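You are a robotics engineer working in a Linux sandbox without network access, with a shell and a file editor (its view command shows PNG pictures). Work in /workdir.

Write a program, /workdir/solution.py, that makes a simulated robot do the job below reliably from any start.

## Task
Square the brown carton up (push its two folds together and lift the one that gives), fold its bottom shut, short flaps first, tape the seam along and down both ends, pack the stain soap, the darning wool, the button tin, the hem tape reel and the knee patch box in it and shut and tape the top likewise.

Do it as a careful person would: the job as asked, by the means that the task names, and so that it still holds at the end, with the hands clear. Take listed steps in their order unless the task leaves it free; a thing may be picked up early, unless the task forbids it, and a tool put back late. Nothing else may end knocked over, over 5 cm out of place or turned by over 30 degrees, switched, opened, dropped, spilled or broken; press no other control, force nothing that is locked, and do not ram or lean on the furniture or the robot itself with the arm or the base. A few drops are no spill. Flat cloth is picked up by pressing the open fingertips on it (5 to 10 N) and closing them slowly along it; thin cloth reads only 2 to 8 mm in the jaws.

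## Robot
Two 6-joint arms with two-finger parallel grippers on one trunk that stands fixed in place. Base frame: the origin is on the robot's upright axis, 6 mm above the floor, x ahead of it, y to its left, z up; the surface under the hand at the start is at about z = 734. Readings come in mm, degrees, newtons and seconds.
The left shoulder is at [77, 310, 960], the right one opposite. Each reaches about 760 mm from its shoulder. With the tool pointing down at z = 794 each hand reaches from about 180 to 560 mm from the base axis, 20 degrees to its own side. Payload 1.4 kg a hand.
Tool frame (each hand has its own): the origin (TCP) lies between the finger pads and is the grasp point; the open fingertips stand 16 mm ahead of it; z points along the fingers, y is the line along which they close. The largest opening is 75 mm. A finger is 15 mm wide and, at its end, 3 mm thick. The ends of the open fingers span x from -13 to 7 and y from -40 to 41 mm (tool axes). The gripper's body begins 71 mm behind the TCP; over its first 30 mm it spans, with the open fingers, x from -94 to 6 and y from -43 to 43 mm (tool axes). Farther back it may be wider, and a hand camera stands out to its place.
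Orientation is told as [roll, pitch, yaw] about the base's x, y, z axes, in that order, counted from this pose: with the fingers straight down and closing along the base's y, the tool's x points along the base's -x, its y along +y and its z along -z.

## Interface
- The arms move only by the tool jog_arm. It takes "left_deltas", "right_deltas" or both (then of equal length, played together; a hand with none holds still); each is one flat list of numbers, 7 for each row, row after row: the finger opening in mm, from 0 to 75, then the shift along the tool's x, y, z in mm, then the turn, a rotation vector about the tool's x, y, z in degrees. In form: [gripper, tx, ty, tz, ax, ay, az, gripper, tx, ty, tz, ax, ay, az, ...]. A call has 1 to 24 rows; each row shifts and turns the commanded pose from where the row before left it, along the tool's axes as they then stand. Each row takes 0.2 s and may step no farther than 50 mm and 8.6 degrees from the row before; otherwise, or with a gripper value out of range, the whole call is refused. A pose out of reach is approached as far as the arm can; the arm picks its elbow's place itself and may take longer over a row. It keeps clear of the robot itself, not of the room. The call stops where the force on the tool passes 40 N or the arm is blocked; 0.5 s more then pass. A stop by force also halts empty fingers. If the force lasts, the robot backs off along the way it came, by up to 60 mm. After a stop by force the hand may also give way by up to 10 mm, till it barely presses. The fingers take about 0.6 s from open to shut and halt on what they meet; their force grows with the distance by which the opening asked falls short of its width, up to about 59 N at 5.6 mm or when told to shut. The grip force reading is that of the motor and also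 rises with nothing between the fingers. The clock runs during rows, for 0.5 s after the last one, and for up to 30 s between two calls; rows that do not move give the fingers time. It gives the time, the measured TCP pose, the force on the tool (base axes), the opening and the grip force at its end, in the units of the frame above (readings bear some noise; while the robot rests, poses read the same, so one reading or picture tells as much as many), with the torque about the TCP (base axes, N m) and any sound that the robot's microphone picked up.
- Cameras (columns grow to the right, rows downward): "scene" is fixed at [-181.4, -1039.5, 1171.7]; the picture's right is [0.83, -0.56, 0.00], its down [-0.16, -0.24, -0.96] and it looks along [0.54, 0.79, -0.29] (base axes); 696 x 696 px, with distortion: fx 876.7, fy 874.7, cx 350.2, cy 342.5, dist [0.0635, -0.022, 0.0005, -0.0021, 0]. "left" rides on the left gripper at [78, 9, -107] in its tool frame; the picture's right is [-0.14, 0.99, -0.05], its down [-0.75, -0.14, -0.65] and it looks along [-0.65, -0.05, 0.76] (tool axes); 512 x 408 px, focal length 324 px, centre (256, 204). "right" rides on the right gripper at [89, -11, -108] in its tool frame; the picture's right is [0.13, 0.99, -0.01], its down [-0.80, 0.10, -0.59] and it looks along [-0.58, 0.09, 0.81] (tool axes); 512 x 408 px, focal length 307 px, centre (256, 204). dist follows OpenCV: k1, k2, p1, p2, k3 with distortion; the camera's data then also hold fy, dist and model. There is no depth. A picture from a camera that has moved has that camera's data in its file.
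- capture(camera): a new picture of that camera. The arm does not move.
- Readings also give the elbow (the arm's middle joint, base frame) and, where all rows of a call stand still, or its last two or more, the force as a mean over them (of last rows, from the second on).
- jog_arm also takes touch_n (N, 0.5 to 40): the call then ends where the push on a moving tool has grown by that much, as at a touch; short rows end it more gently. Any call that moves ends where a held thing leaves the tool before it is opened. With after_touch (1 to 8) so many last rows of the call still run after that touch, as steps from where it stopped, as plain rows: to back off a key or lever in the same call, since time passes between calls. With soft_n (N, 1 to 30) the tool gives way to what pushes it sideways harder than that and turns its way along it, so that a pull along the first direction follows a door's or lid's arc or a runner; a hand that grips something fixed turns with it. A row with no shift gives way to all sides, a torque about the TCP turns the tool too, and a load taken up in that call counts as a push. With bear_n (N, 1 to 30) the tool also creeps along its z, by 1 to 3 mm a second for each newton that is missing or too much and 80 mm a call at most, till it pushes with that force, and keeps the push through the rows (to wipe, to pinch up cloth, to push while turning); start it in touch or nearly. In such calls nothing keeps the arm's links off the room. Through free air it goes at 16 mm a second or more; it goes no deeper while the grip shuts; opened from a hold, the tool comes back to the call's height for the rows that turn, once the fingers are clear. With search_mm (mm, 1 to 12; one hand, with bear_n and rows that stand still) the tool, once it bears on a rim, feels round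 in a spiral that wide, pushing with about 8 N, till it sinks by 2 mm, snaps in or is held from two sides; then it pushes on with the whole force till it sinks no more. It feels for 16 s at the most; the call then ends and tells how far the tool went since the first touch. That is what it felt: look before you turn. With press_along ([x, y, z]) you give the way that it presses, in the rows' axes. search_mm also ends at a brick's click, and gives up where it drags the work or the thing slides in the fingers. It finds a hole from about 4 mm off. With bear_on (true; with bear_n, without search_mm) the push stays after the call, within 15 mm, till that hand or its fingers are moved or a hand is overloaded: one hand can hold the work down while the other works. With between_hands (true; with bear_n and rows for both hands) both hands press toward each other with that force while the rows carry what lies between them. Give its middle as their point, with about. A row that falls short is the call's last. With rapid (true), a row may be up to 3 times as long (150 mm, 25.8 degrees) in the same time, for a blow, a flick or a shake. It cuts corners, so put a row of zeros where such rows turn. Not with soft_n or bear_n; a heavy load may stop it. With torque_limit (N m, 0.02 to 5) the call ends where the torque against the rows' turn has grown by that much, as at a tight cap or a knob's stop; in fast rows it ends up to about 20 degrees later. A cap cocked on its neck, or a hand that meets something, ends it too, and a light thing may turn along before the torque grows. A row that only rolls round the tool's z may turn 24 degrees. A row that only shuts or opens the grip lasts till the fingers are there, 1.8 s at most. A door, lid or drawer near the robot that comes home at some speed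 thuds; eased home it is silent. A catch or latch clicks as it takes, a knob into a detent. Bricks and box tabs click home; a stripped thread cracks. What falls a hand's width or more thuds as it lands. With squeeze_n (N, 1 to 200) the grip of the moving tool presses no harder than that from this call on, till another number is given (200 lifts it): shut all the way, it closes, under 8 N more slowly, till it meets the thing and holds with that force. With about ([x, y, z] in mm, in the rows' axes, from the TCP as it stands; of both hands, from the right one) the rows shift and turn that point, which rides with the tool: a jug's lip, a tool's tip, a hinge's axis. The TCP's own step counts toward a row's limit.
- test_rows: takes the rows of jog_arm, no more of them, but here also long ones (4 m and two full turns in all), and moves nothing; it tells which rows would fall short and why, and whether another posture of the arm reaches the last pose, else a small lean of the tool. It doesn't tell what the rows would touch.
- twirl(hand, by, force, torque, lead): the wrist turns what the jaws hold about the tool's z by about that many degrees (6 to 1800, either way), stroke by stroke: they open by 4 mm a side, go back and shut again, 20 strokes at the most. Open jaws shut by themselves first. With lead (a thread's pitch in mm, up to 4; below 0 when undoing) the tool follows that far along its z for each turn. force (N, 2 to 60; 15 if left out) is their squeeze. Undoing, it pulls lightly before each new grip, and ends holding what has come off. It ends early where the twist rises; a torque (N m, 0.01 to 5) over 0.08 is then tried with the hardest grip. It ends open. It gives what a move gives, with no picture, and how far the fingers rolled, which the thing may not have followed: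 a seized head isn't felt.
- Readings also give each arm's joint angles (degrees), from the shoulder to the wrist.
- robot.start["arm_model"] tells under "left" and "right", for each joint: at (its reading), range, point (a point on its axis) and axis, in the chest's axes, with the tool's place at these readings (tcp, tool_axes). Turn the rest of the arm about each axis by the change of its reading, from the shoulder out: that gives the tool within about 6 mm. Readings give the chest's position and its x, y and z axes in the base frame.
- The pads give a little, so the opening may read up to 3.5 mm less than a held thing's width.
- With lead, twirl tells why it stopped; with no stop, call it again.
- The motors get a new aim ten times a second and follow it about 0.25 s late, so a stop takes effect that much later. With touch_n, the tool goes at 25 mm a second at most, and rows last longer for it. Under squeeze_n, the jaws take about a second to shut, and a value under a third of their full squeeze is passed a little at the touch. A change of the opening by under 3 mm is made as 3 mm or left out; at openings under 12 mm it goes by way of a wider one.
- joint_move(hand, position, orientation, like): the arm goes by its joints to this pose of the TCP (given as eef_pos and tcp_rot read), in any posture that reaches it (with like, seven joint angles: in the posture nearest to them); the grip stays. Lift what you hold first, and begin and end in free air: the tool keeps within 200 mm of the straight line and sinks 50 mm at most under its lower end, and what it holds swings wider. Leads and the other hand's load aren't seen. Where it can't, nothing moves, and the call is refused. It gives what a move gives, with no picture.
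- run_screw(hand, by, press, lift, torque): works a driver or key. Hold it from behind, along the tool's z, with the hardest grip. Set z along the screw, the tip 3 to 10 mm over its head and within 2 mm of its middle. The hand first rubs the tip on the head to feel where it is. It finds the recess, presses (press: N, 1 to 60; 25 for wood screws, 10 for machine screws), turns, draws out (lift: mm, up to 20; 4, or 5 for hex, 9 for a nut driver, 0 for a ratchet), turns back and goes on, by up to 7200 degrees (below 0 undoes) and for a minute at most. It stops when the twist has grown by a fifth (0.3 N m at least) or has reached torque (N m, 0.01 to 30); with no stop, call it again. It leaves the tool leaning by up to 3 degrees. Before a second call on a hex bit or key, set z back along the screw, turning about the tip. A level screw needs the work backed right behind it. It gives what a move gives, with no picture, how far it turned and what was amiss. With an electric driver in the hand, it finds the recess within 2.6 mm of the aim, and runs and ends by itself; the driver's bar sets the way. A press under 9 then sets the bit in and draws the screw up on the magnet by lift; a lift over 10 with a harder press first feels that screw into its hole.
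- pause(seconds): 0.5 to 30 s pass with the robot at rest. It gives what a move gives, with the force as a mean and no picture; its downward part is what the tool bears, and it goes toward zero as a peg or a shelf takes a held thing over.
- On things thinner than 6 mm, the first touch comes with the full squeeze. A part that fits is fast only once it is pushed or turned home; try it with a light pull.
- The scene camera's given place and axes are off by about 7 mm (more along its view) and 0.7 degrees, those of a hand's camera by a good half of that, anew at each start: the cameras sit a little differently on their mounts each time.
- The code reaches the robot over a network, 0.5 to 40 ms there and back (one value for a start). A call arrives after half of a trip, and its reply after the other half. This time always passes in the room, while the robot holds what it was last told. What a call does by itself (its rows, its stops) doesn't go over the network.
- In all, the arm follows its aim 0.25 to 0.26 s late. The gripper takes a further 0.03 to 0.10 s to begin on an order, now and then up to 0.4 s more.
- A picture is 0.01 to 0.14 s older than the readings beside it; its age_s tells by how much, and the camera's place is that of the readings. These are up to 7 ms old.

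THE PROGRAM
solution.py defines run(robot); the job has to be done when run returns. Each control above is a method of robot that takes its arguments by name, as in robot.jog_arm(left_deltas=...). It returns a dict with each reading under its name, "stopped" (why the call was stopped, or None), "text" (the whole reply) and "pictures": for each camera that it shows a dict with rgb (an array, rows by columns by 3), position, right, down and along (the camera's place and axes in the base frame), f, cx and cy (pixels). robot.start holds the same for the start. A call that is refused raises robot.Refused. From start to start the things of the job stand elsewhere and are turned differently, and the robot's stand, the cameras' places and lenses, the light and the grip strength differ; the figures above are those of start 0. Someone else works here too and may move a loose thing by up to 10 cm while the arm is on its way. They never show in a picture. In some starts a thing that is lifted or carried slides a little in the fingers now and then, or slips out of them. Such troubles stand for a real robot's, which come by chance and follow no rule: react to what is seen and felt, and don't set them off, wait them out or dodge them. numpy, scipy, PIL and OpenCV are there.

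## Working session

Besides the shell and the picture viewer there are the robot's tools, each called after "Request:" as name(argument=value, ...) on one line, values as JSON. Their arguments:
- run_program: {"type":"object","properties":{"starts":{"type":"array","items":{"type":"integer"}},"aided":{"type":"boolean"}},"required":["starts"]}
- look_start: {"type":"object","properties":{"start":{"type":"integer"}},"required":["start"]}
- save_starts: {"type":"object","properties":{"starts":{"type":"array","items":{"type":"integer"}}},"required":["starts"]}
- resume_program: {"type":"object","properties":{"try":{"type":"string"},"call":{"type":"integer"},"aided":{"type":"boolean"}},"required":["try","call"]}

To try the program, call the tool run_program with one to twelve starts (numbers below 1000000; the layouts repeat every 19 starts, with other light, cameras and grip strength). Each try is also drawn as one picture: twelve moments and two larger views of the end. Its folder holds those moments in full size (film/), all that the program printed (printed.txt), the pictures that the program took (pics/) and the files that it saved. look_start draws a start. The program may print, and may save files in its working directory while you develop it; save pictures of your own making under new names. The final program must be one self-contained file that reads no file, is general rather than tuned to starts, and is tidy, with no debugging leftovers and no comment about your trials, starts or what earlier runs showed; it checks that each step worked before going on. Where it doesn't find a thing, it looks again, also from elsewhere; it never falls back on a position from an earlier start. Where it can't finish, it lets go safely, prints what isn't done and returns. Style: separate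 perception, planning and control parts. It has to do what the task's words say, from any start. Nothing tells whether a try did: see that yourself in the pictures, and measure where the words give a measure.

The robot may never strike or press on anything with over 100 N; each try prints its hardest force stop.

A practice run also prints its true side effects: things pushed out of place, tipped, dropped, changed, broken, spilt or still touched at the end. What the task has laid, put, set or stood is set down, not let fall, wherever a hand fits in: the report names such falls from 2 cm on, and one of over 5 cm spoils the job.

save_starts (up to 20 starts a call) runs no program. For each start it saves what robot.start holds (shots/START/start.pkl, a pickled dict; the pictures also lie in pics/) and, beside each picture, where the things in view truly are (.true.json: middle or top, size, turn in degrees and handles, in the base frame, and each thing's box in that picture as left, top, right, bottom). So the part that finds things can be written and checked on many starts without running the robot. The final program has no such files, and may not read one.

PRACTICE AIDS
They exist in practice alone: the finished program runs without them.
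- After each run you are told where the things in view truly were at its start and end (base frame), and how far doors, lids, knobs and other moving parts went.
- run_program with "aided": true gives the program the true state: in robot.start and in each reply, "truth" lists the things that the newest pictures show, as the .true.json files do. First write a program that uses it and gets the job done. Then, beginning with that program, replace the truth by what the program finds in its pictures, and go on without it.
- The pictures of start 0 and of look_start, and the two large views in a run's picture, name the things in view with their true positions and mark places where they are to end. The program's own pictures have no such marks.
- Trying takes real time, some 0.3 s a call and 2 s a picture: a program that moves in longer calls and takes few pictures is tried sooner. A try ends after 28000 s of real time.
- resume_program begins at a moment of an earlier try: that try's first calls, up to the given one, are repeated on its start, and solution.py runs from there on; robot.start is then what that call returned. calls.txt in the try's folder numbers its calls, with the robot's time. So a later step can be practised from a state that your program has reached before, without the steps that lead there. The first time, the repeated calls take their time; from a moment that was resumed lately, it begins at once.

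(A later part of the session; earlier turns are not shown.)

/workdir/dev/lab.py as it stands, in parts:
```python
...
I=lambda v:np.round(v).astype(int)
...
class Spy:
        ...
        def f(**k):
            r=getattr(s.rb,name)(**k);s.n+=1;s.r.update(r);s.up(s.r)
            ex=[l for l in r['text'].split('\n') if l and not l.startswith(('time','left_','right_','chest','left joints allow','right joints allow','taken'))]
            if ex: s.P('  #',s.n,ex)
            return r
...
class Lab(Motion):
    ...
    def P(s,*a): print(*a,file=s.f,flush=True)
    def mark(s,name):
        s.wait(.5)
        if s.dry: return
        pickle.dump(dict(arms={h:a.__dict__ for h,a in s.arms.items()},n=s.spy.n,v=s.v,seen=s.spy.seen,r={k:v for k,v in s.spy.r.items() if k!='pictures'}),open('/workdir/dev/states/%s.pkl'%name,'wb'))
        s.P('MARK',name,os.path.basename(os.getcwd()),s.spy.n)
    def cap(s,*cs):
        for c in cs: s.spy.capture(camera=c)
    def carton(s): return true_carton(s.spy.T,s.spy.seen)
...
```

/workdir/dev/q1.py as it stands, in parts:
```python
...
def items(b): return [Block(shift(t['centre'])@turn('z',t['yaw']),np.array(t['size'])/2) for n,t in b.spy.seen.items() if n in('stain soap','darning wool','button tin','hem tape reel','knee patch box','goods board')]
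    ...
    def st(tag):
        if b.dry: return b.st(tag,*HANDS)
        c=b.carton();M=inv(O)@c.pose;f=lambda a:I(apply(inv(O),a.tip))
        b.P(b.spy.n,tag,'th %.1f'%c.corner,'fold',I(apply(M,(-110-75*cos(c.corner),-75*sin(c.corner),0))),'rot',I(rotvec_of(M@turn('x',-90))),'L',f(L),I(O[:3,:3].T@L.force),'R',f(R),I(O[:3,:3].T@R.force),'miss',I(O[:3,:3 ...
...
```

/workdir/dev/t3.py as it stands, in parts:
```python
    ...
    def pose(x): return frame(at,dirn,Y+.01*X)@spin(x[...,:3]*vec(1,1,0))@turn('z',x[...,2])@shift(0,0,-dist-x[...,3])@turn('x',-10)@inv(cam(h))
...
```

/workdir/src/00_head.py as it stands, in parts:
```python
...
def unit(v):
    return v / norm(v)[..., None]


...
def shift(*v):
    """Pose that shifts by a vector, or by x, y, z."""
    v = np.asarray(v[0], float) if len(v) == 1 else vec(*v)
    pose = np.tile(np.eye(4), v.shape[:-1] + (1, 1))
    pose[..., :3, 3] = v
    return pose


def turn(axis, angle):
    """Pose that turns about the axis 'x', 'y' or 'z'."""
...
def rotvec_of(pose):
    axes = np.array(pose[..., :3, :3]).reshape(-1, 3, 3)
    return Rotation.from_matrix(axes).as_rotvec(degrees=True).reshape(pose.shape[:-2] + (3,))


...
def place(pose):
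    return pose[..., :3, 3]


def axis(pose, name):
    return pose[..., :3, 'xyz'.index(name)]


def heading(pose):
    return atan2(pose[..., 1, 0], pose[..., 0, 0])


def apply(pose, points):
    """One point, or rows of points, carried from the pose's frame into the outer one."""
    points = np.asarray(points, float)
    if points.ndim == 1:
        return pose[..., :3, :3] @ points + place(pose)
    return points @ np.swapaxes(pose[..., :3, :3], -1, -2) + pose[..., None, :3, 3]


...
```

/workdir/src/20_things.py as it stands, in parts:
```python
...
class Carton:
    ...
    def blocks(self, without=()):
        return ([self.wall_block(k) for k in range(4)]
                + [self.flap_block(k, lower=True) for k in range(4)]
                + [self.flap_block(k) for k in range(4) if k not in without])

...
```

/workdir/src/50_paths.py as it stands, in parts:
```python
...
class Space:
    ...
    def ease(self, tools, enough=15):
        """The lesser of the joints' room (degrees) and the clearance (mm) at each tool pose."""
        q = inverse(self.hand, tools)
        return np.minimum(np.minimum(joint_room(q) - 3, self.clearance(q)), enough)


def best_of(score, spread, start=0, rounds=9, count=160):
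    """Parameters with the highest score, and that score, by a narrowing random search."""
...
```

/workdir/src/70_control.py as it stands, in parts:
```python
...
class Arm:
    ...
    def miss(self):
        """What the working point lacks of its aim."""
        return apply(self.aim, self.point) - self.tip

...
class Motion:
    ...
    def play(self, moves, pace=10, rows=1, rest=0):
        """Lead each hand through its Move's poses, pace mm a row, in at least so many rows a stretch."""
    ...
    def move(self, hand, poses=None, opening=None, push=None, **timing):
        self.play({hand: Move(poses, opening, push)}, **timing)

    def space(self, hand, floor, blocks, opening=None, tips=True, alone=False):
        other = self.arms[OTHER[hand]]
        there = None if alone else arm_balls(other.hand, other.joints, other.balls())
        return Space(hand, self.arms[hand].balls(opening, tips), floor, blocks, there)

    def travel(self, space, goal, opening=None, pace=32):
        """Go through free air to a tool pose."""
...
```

Request:
run_program(starts=[7], aided=true)

```text
start 7: the program ran to its end; ended at 119 s after 75 calls; force stops 0; side effects: parcel reel on the floor; parcel goods was pushed out of place; parcel back is still touched; parcel goods is still touched; picture: runs/042_start7/film.png
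truly, at the start (base frame, mm): brown carton middle [497.0, -123.0, 749.0], turned -88.0 degrees; stain soap middle [374.0, 167.0, 768.0], turned 13.0 degrees; brown carton inside top [452.0, -125.0, 826.0], turned -88.0 degrees; darning wool middle [472.0, 114.0, 774.0], turned 96.0 degrees; button tin middle [396.0, 86.0, 767.0], turned 166.0 degrees; hem tape reel middle [459.0, 180.0, 768.0], turned -138.0 degrees; knee patch box middle [573.0, 154.0, 765.0], turned 73.0 degrees; brown carton left bottom flap middle [411.0, -91.0, 756.0], turned to 0.0 degrees (shut 90.0, open 0.0); brown carton front bottom flap middle [408.0, -126.0, 749.0], turned to 0.0 degrees (shut 90.0, open 0.0); brown carton left wall middle [495.0, -88.0, 756.0], turned to 2.0 degrees (shut 90.0, open 0.0); brown carton back bottom flap middle [413.0, -276.0, 759.0], turned to 0.0 degrees (shut 90.0, open 0.0); brown carton right bottom flap middle [418.0, -311.0, 752.0], turned to -0.0 degrees (shut 90.0, open 0.0); brown carton back wall middle [502.0, -273.0, 759.0], turned to 178.0 degrees (shut 90.0, open 0.0); brown carton left top flap middle [580.0, -85.0, 756.0], turned to 0.0 degrees (shut 90.0, open 0.0); brown carton front top flap middle [585.0, -120.0, 749.0], turned to 0.0 degrees (shut 90.0, open 0.0); brown carton right wall middle [503.0, -308.0, 752.0], turned to 2.0 degrees (shut 90.0, open 0.0)
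truly, at the end (base frame, mm): brown carton middle [454.0, 154.0, 753.0], turned -84.0 degrees; stain soap middle [351.0, 427.0, 768.0], turned 3.0 degrees; brown carton inside top [410.0, 147.0, 830.0], turned -84.0 degrees; darning wool middle [428.0, 431.0, 774.0], turned 97.0 degrees; button tin middle [357.0, 343.0, 767.0], turned 156.0 degrees; hem tape reel middle [441.0, 785.0, 31.0], turned 104.0 degrees; knee patch box middle [555.0, 414.0, 765.0], turned 55.0 degrees; brown carton right wall middle [474.0, -30.0, 749.0], turned to 2.0 degrees (shut 90.0, open 0.0); goods board middle [442.0, 381.0, 751.0], turned -86.0 degrees; brown carton back wall middle [470.0, 5.0, 757.0], turned to 178.0 degrees (shut 90.0, open 0.0); brown carton left wall middle [451.0, 189.0, 761.0], turned to 2.0 degrees (shut 90.0, open 0.0); brown carton right bottom flap middle [389.0, -38.0, 749.0], turned to 0.0 degrees (shut 90.0, open 0.0); brown carton right top flap middle [558.0, -21.0, 749.0], turned to 0.0 degrees (shut 90.0, open 0.0); brown carton left bottom flap middle [366.0, 180.0, 761.0], turned to 0.1 degrees (shut 90.0, open 0.0); brown carton back bottom flap middle [382.0, -4.0, 757.0], turned to 0.3 degrees (shut 90.0, open 0.0); brown carton back top flap middle [558.0, 14.0, 757.0], turned to 0.3 degrees (shut 90.0, open 0.0)
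truly, parts that move: brown carton left bottom flap turns from 90 (shut) to 0 (open) degrees: 0 at the start, 0 to 0.1 on the way, 0.1 at the end; brown carton front bottom flap turns from 90 (shut) to 0 (open) degrees: 0 at the start, 0 to 0.1 on the way, 0 at the end; brown carton left wall turns from 90 (shut) to 0 (open) degrees: 2 at the start, 2 to 2 on the way, 2 at the end; brown carton back bottom flap turns from 90 (shut) to 0 (open) degrees: 0 at the start, 0 to 0.3 on the way, 0.3 at the end; brown carton right bottom flap turns from 90 (shut) to 0 (open) degrees: -0 at the start, -0 to 0.2 on the way, 0 at the end; brown carton back wall turns from 90 (shut) to 0 (open) degrees: 178 at the start, 178 to 178 on the way, 178 at the end; brown carton left top flap turns from 90 (shut) to 0 (open) degrees: 0 at the start, 0 to 0.1 on the way, 0.1 at the end; brown carton front top flap turns from 90 (shut) to 0 (open) degrees: 0 at the start, 0 to 0 on the way, 0 at the end
```

```bash
cd /workdir; cat $(dev/last)/log.txt | tr -s ' '
```

```text
(45, 5, 2, 3) [4 3] 4:2.0/0 14:2.0/0 22:2.0/2 22:2.0/3 22:2.0/0
(45, 20, 2, 3) [3 5] 4:2.0/0 14:2.0/2 22:2.0/0 22:2.0/0 22:2.0/0
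(45, 35, 2, 3) [ 2 -2] 4:2.0/0 14:2.0/0 22:2.0/0 22:2.0/0 22:2.0/0
(45, 50, 2, 6) [1 6] 4:2.0/0 14:2.0/0 22:2.0/0 22:2.0/0 22:2.0/0
(58, 5, 2, 3) [10 6] 4:2.0/0 14:2.0/0 22:2.0/0 22:2.0/0 22:2.0/0
 # 50 ['heard: thud']
(58, 50, 2, 7) [ 7 10] 4:2.0/0 14:2.0/0 22:2.0/0 22:2.0/0 22:2.0/0
(35, 5, 2, 3) [1 7] 4:2.0/0 14:2.0/0 22:2.0/0 22:2.0/0 22:2.0/0
(20, 5, 2, 3) [ 0 10] 4:2.0/0 14:2.0/0 22:2.0/0 22:2.0/0 22:2.0/0
```

```bash
cd /workdir
cat > dev/q3.py <<'E'
from q1 import *
def origin(b):
    c=b.carton();O=c.pose@turn('x',-90)@shift(-110-75*cos(c.corner),0,0);return shift(*place(O)[:2],b.tz)@turn('z',heading(O))
def stq(b,O,tag):
    L,R=b.L,b.R
    if b.dry: return b.st(tag,*HANDS)
    c=b.carton();M=inv(O)@c.pose;f=lambda a:I(apply(inv(O),a.tip))
    b.P(b.spy.n,tag,'th %.1f'%c.corner,'fold',I(apply(M,(-110-75*cos(c.corner),-75*sin(c.corner),0))),'rot',I(rotvec_of(M@turn('x',-90))),I(c.upper),'L',f(L),I(O[:3,:3].T@L.force),'R',f(R),I(O[:3,:3].T@R.force),'miss',I(O[:3,:3].T@R.miss))
def point(x): return turn('z',x[...,0])@turn('y',90+x[...,1])@turn('z',x[...,2])@shift(-TIP)
def crack(b):
    c=b.carton();O=origin(b);L,R=b.L,b.R;u=axis(O,'x');v=axis(O,'y');B=items(b)+b.gun+b.fixed[1:]
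    left=lambda x,y,z:O@shift(132,y,z)@point(x)
    right=lambda x,th,off=0,up=0:O@shift(220+(141+off)*cos(th),-104,2+141*sin(th)+up)@point(x[...,None,:])
    sl=b.space('left',b.tz,B+c.blocks(),0,tips=False,alone=True);sl.carried=sl.carried[sl.carried[:,2]<-30]
    xl,s=best_of(lambda x:np.minimum(sl.ease(left(x,-140,6)),sl.ease(left(x,-105,3)))+10*(abs(axis(left(x,0,0),'y')@unit(v+Z))+axis(left(x,0,0),'z')@unit(v-Z)),[15,10,40],vec(-20,50,-60));b.P('left',xl,s-20)
    sr=b.space('right',b.tz,B,0,tips=False,alone=True);sr.carried=sr.carried[sr.carried[:,2]<-30];S=np.array([0,30,60.])
    xr,s=best_of(lambda x:sr.ease(right(x,S,15)).min(1)+15*(abs(axis(right(x,S)[:,0],'y')@unit(Z-u))+axis(right(x,S)[:,0],'z')@unit(-u-Z)),[15,10,40],vec(70,50,70));b.P('right',xr,s-30)
    b.travel(b.space('left',b.tz,B+c.blocks()),left(xl,-140,30),0);b.travel(b.space('right',b.tz,B+c.blocks()),right(xr,S[:1],25,30)[0],0)
    b.play(dict(left=Move(left(xl,-140,0),None,-3*Z),right=Move(right(xr,S[:1],25,-2),None,-3*Z)),pace=6,rest=1);stq(b,O,'table');zl=L.tip[2]-b.tz;zr=R.tip[2]-b.tz
    b.move('left',left(xl,-138,zl+8),push=0*Z,rows=3);stq(b,O,'up')
    e=L.miss[2];b.move('left',left(xl,-113,zl+8+.7*e),pace=5);stq(b,O,'in');b.cap('left')
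    b.move('left',left(xl,-109,zl+3),push=-4*Z,rows=4);stq(b,O,'down');b.move('left',push=-20*Z,rows=5);stq(b,O,'press');b.cap('left')
    b.move('right',right(xr,S[:1],0,zr-2),push=-1.5*Z-1*u,pace=6);stq(b,O,'under');b.cap('right')
    T=0
    for th in(3,8,14,21,29,38,48,58):
        T=np.clip(T+.25*R.miss@(Z*cos(th)-u*sin(th))+(1.5 if th<15 else 0),0,9);a=max(th,42);H=T*sin(a)/cos(a-th);V=T*cos(a)/cos(a-th)
        b.play(dict(left=Move(None,None,H*u-20*Z),right=Move(right(xr,np.array([th]),0,zr),None,-max(H,2)*u+V*Z)),pace=6,rows=3);stq(b,O,'%d T%.1f'%(th,T))
    b.cap('scene');b.move('right',right(xr,vec(48,38,28,18)),push=R.push*vec(.6,.3,0,0)[:,None],pace=6);b.move('left',push=-3*Z,rows=3);b.move('right',right(xr,vec(18),30));b.move('left',left(xl,-150,30),push=0*Z);stq(b,O,'rest');b.mark('cracked')
def run(robot):
    b=Lab(robot);crack(b)
E
python3 dev/lab.py q3 7 | cut -c1-150|head -12; dev/use q3
```

```text
left [ 48.2  44.9 -87.9] 12.278579592624908
right [77.1 41.  52.9] 0.8130923473556599
5 table L [ 357 -150  748] q [ -57   47   23  -24   12 -100] R [ 402 -403  748] q [-27  31  66 -55  12  42]
6 up L [ 359 -150  730] q [ -56   50   22  -26   12 -100] R [ 402 -403  748] q [-27  31  66 -55  12  42]
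7 in L [ 384 -149  731] q [-53  52  18 -24  10 -98] R [ 402 -403  748] q [-27  31  66 -55  12  42]
9 down L [ 388 -149  725] q [-53  53  17 -25   9 -97] R [ 402 -403  748] q [-27  31  66 -55  12  42]
10 press L [ 388 -149  725] q [-53  53  17 -25   9 -97] R [ 402 -403  748] q [-27  31  66 -55  12  42]
12 under L [ 388 -149  725] q [-53  53  17 -25   9 -97] R [ 401 -378  730] q [-21  38  67 -64   8  46]
14 3 T5.1 L [ 388 -149  725] q [-53  53  17 -25   9 -97] R [ 401 -377  740] q [-21  34  68 -61   8  46]
15 8 T1.2 L [ 388 -149  725] q [-53  53  17 -25   9 -97] R [ 401 -376  752] q [-21  30  69 -57   8  46]
16 14 T1.3 L [ 388 -149  725] q [-53  53  17 -25   9 -97] R [ 401 -373  766] q [-20  24  69 -52   7  47]
17 21 T0.0 L [ 388 -149  725] q [-53  53  17 -25   9 -97] R [ 401 -368  783] q [-19  18  70 -46   6  47]
```

```bash
cd /workdir; ls . src dev; wc -l src/*.py dev/*.py
```

```text
.:
dev
pics
runs
shots
solution.py
src
start0
view

dev:
__pycache__
bot.py
c1.py
c2.py
c3.py
c4.py
c5.py
c6.py
c7.py
c8.py
c9.py
cal7.npy
cam.py
e1.py
e10.py
e11.py
e2.py
e3.py
e4.py
e5.py
e6.py
e7.py
e8.py
e9.py
f1.py
f2.py
f3.py
f4.py
f5.py
f6.py
f7.py
g1.py
kin.py
lab.py
last
lay.py
montage.py
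pics.py
plan.py
q1.py
q2.py
q3.py
s1.py
s2.py
s3.py
states
t1.py
t2.py
t3.py
use

src:
00_head.py
10_arm.py
20_things.py
50_paths.py
70_control.py
   128 src/00_head.py
    87 src/10_arm.py
    44 src/20_things.py
    81 src/50_paths.py
   153 src/70_control.py
   138 dev/bot.py
    23 dev/c1.py
    20 dev/c2.py
    23 dev/c3.py
    32 dev/c4.py
    12 dev/c5.py
    23 dev/c6.py
    12 dev/c7.py
    26 dev/c8.py
    11 dev/c9.py
    22 dev/cam.py
    26 dev/e1.py
    33 dev/e10.py
    17 dev/e11.py
    20 dev/e2.py
    18 dev/e3.py
    22 dev/e4.py
    10 dev/e5.py
    79 dev/e6.py
    22 dev/e7.py
    18 dev/e8.py
    27 dev/e9.py
    45 dev/f1.py
    40 dev/f2.py
    28 dev/f3.py
    22 dev/f4.py
    35 dev/f5.py
    27 dev/f6.py
    26 dev/f7.py
    19 dev/g1.py
    59 dev/kin.py
    78 dev/lab.py
    25 dev/lay.py
    15 dev/montage.py
    18 dev/pics.py
    68 dev/plan.py
    36 dev/q1.py
    16 dev/q2.py
    30 dev/q3.py
    18 dev/s1.py
    11 dev/s2.py
    10 dev/s3.py
    19 dev/t1.py
    24 dev/t2.py
    19 dev/t3.py
  1815 total
```

```bash
cd /workdir; cat src/00_head.py src/10_arm.py src/20_things.py
```

```text
"""Square, close, tape, pack and seal a carton with a two-armed robot.

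Units are mm, degrees and newtons. Poses are 4 x 4 matrices in the base frame;
most functions also take stacks of them.
"""
from collections import namedtuple
from dataclasses import dataclass, field, replace

import cv2
import numpy as np
from scipy.spatial.transform import Rotation

# ============================================================== geometry

X, Y, Z = np.eye(3)
inv = np.linalg.inv


def vec(*parts):
    return np.stack(np.broadcast_arrays(*parts), -1).astype(float)


def norm(v):
    return np.linalg.norm(v, axis=-1)


def unit(v):
    return v / norm(v)[..., None]


def cos(angle):
    return np.cos(np.radians(angle))


def sin(angle):
    return np.sin(np.radians(angle))


def atan2(y, x):
    return np.degrees(np.arctan2(y, x))


def acos(x):
    return np.degrees(np.arccos(np.clip(x, -1, 1)))


def wrap(angle, period=360):
    return (angle + period / 2) % period - period / 2


def shift(*v):
    """Pose that shifts by a vector, or by x, y, z."""
    v = np.asarray(v[0], float) if len(v) == 1 else vec(*v)
    pose = np.tile(np.eye(4), v.shape[:-1] + (1, 1))
    pose[..., :3, 3] = v
    return pose


def turn(axis, angle):
    """Pose that turns about the axis 'x', 'y' or 'z'."""
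    i, j = {'x': (1, 2), 'y': (2, 0), 'z': (0, 1)}[axis]
    pose = np.tile(np.eye(4), np.shape(angle) + (1, 1))
    pose[..., i, i] = pose[..., j, j] = cos(angle)
    pose[..., j, i] = sin(angle)
    pose[..., i, j] = -pose[..., j, i]
    return pose


def spin(rotvec):
    """Pose that turns by a rotation vector."""
    rotvec = np.array(rotvec, float)
    pose = np.tile(np.eye(4), rotvec.shape[:-1] + (1, 1))
    axes = Rotation.from_rotvec(rotvec.reshape(-1, 3), degrees=True).as_matrix()
    pose[..., :3, :3] = axes.reshape(rotvec.shape + (3,))
    return pose


def rotvec_of(pose):
    axes = np.array(pose[..., :3, :3]).reshape(-1, 3, 3)
    return Rotation.from_matrix(axes).as_rotvec(degrees=True).reshape(pose.shape[:-2] + (3,))


def frame(origin, z, x):
    """Pose with its z along z and its x as near to x as can be."""
    origin, z, x = np.broadcast_arrays(origin, z, x)
    z = unit(z)
    y = unit(np.cross(z, x))
    pose = shift(origin)
    pose[..., :3, :3] = np.stack([np.cross(y, z), y, z], -1)
    return pose


def place(pose):
    return pose[..., :3, 3]


def axis(pose, name):
    return pose[..., :3, 'xyz'.index(name)]


def heading(pose):
    return atan2(pose[..., 1, 0], pose[..., 0, 0])


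def apply(pose, points):
    """One point, or rows of points, carried from the pose's frame into the outer one."""
    points = np.asarray(points, float)
    if points.ndim == 1:
        return pose[..., :3, :3] @ points + place(pose)
    return points @ np.swapaxes(pose[..., :3, :3], -1, -2) + pose[..., None, :3, 3]


def between(a, b, s):
    """Poses at the fractions s of the straight way from a to b."""
    s = np.asarray(s, float)[..., None]
    return shift(s * (place(b) - place(a))) @ a @ spin(s * rotvec_of(inv(a) @ b))


Block = namedtuple('Block', 'pose half')


def block_distance(points, blocks):
    """Signed distance from each point to the nearest block."""
    nearest = np.full(points.shape[:-1], np.inf)
    for pose, half in blocks:
        d = np.abs((points - place(pose)[..., None, :]) @ pose[..., :3, :3]) - half
        nearest = np.minimum(nearest, norm(np.maximum(d, 0)) + np.minimum(d.max(-1), 0))
    return nearest
# ============================================================== model: arms

HANDS = ('left', 'right')
OTHER = {'left': 'right', 'right': 'left'}
SHOULDER = {'left': vec(60, 300, 960), 'right': vec(60, -300, 960)}
LINKS = (((0, 0, 0), 'z'), ((20, 0, 0), 'y'), ((0, 0, 264), 'y'),
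         ((245, 0, 60), 'y'), ((74, 0, 0), 'z'), ((0, 0, 0), 'x'))
FLANGE = shift(166.3, 0, -44) @ turn('y', 90)
LOWEST = vec(-140, -88, -66, -88, -88, -118)
HIGHEST = vec(140, 118, 85, 88, 88, 118)
STIFFNESS = np.radians(vec(80, 80, 80, 10, 10, 10))    # N m for each degree of lag
FRICTION = vec(.25, 1.15, 1.0, 1.15, .7, .8)           # lag that overcomes a joint's friction
FLEX = vec(0, .03, .02, .35, .25, .3)                  # unread bending, degrees for each N m
PLAY = vec(.18, .15, .15, .06, .18, 0)                 # unread backlash
TIP = vec(-6, 0, 16)                                   # shut fingertips, in the tool frame
STAND = Block(shift(-28, 0, 660), vec(200, 447, 200))


def chain(hand, q):
    """Poses of the six joints and of the tool."""
    poses = [shift(SHOULDER[hand])]
    for k, (offset, name) in enumerate(LINKS):
        poses.append(poses[-1] @ shift(offset) @ turn(name, q[..., k]))
    return poses[1:] + [poses[-1] @ FLANGE]


def forward(hand, q):
    return chain(hand, q)[-1]


def inverse(hand, tool):
    """Joint angles with the elbow up; beyond reach the elbow is past its range."""
    wrist = tool @ inv(FLANGE)
    w = place(wrist) - SHOULDER[hand]
    q1 = atan2(w[..., 1], w[..., 0])
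    m = turn('z', -q1) @ wrist
    pitch = atan2(-m[..., 2, 0], m[..., 0, 0])
    q5 = 90 - acos(m[..., 1, 0])
    q6 = atan2(-m[..., 1, 2], m[..., 1, 1])
    out = norm(w[..., :2]) - 20 - 74 * cos(pitch)
    up = w[..., 2] + 74 * sin(pitch)
    upper, fore, span = 264, np.hypot(245, 60), np.hypot(out, up)
    q2 = 90 - atan2(up, out) - acos((upper**2 + span**2 - fore**2) / (2 * upper * span))
    q3 = 90 + atan2(60, 245) - acos((upper**2 + fore**2 - span**2) / (2 * upper * fore))
    q3 = q3 - np.maximum(span - upper - fore, 0)
    return vec(q1, q2, q3, pitch - q2 - q3, q5, q6)


def joint_room(q):
    return np.minimum(q - LOWEST, HIGHEST - q).min(-1)


def levers(poses, point):
    """Joint torques (6 x 3, N m) of unit forces at a point."""
    return np.stack([np.cross(axis(pose, name), point - place(pose))
                     for pose, (_, name) in zip(poses, LINKS)], -2) / 1000


def true_joints(hand, read, lag, zero):
    """Joint angles of the links, given those of the motors and their lag behind the command."""
    poses = chain(hand, read)
    at = [place(pose) for pose in poses]
    weights = (((at[1] + at[2]) / 2, 12.8), ((at[2] + at[3]) / 2, 8.8), (at[4], 4.4),
               (apply(poses[5], (40, 0, 0)), 3.9), (apply(poses[6], (-30, 0, -90)), 6.9))
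    torque = -STIFFNESS * lag
    for link, (point, weight) in enumerate(weights, 1):
        torque = torque - weight * levers(poses, point)[..., 2] * (np.arange(6) <= link)
    return read + zero + FLEX * torque + PLAY * np.tanh(torque / vec(.2, .2, .2, .05, .05, .05))


def hand_balls(hand, opening, tips=False):
    """Balls (x, y, z, radius) that cover a hand and its camera, in the tool frame."""
    finger = [(-5, 2, 10, 5)] * tips + [(-7, 3, -15, 8), (-14, 5, -38, 13), (-10, 5, -60, 14), (-42, 5, -58, 14)]
    balls = [(x, side * (opening / 2 + y), z, r) for side in (1, -1) for x, y, z, r in finger]
    balls += [(x, y, -80, 12) for x in (-84, -58, -31, -4) for y in (-33, 0, 33)]
    balls += [(-44, 0, -120, 32), (-44, 0, -166, 38), (50, 0, -118, 8), (15, 0, -128, 8),
              (87, 8 if hand == 'left' else -10, -107, 20)]
    return np.array(balls, float)


def arm_balls(hand, q, carried):
    """Centres and radii of balls that cover the arm and the balls that its tool carries."""
    poses = chain(hand, q)
    elbow, wrist = place(poses[2]), place(poses[3])
    links = [apply(poses[4], (0, 0, 60))] + [wrist + s * (elbow - wrist) for s in (0, .25, .5, .75, 1)]
    centres = np.concatenate([apply(poses[6], carried[:, :3]), np.stack(links, -2)], -2)
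    return centres, np.r_[carried[:, 3], 36, 40, 38, 38, 45, 55]
# ============================================================== model: carton

LENGTH, WIDTH, HEIGHT, FLAP, BOARD = 220, 150, 101.4, 75, 3.5
SHORT, LONG = (0, 2), (1, 3)


@dataclass(frozen=True)
class Carton:
    """Frame at the middle of the walls, x along the long ones, z toward the end being worked on.

    Walls 0 to 3 face +x, +y, -x, -y. A flap's angle is 0 in line with its wall and 90 when shut.
    """
    pose: np.ndarray
    corner: float = 90.0
    upper: tuple = (0, 0, 0, 0)
    lower: tuple = (0, 0, 0, 0)

    def wall(self, k):
        """Frame in the middle of a wall: y outward, z as the carton's."""
        side = WIDTH / 2 * vec(cos(self.corner), sin(self.corner), 0)
        own = shift(side) if k % 2 else shift(LENGTH / 2, 0, 0) @ turn('z', self.corner - 180)
        return self.pose @ turn('z', 180 * (k // 2)) @ own @ shift(0, BOARD / 2, 0)

    def flap(self, k, angle=None, lower=False):
        """Frame on the middle of a flap's crease: y out of its outer face, z toward its free edge."""
        if angle is None:
            angle = (self.lower if lower else self.upper)[k]
        rise = HEIGHT / 2 - (0 if k % 2 else 4)
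        return self.wall(k) @ turn('y', 180 * lower) @ shift(0, 0, rise) @ turn('x', angle)

    def wall_block(self, k):
        return Block(self.wall(k), vec((LENGTH if k % 2 else WIDTH) / 2, BOARD / 2, HEIGHT / 2 - (0 if k % 2 else 4)))

    def flap_block(self, k, angle=None, lower=False):
        return Block(self.flap(k, angle, lower) @ shift(0, 0, FLAP / 2),
                     vec((LENGTH if k % 2 else WIDTH) / 2 - 3, BOARD / 2, FLAP / 2))

    def blocks(self, without=()):
        return ([self.wall_block(k) for k in range(4)]
                + [self.flap_block(k, lower=True) for k in range(4)]
                + [self.flap_block(k) for k in range(4) if k not in without])

    def folded(self, flaps, angle):
        return replace(self, upper=tuple(angle if k in flaps else a for k, a in enumerate(self.upper)))
```

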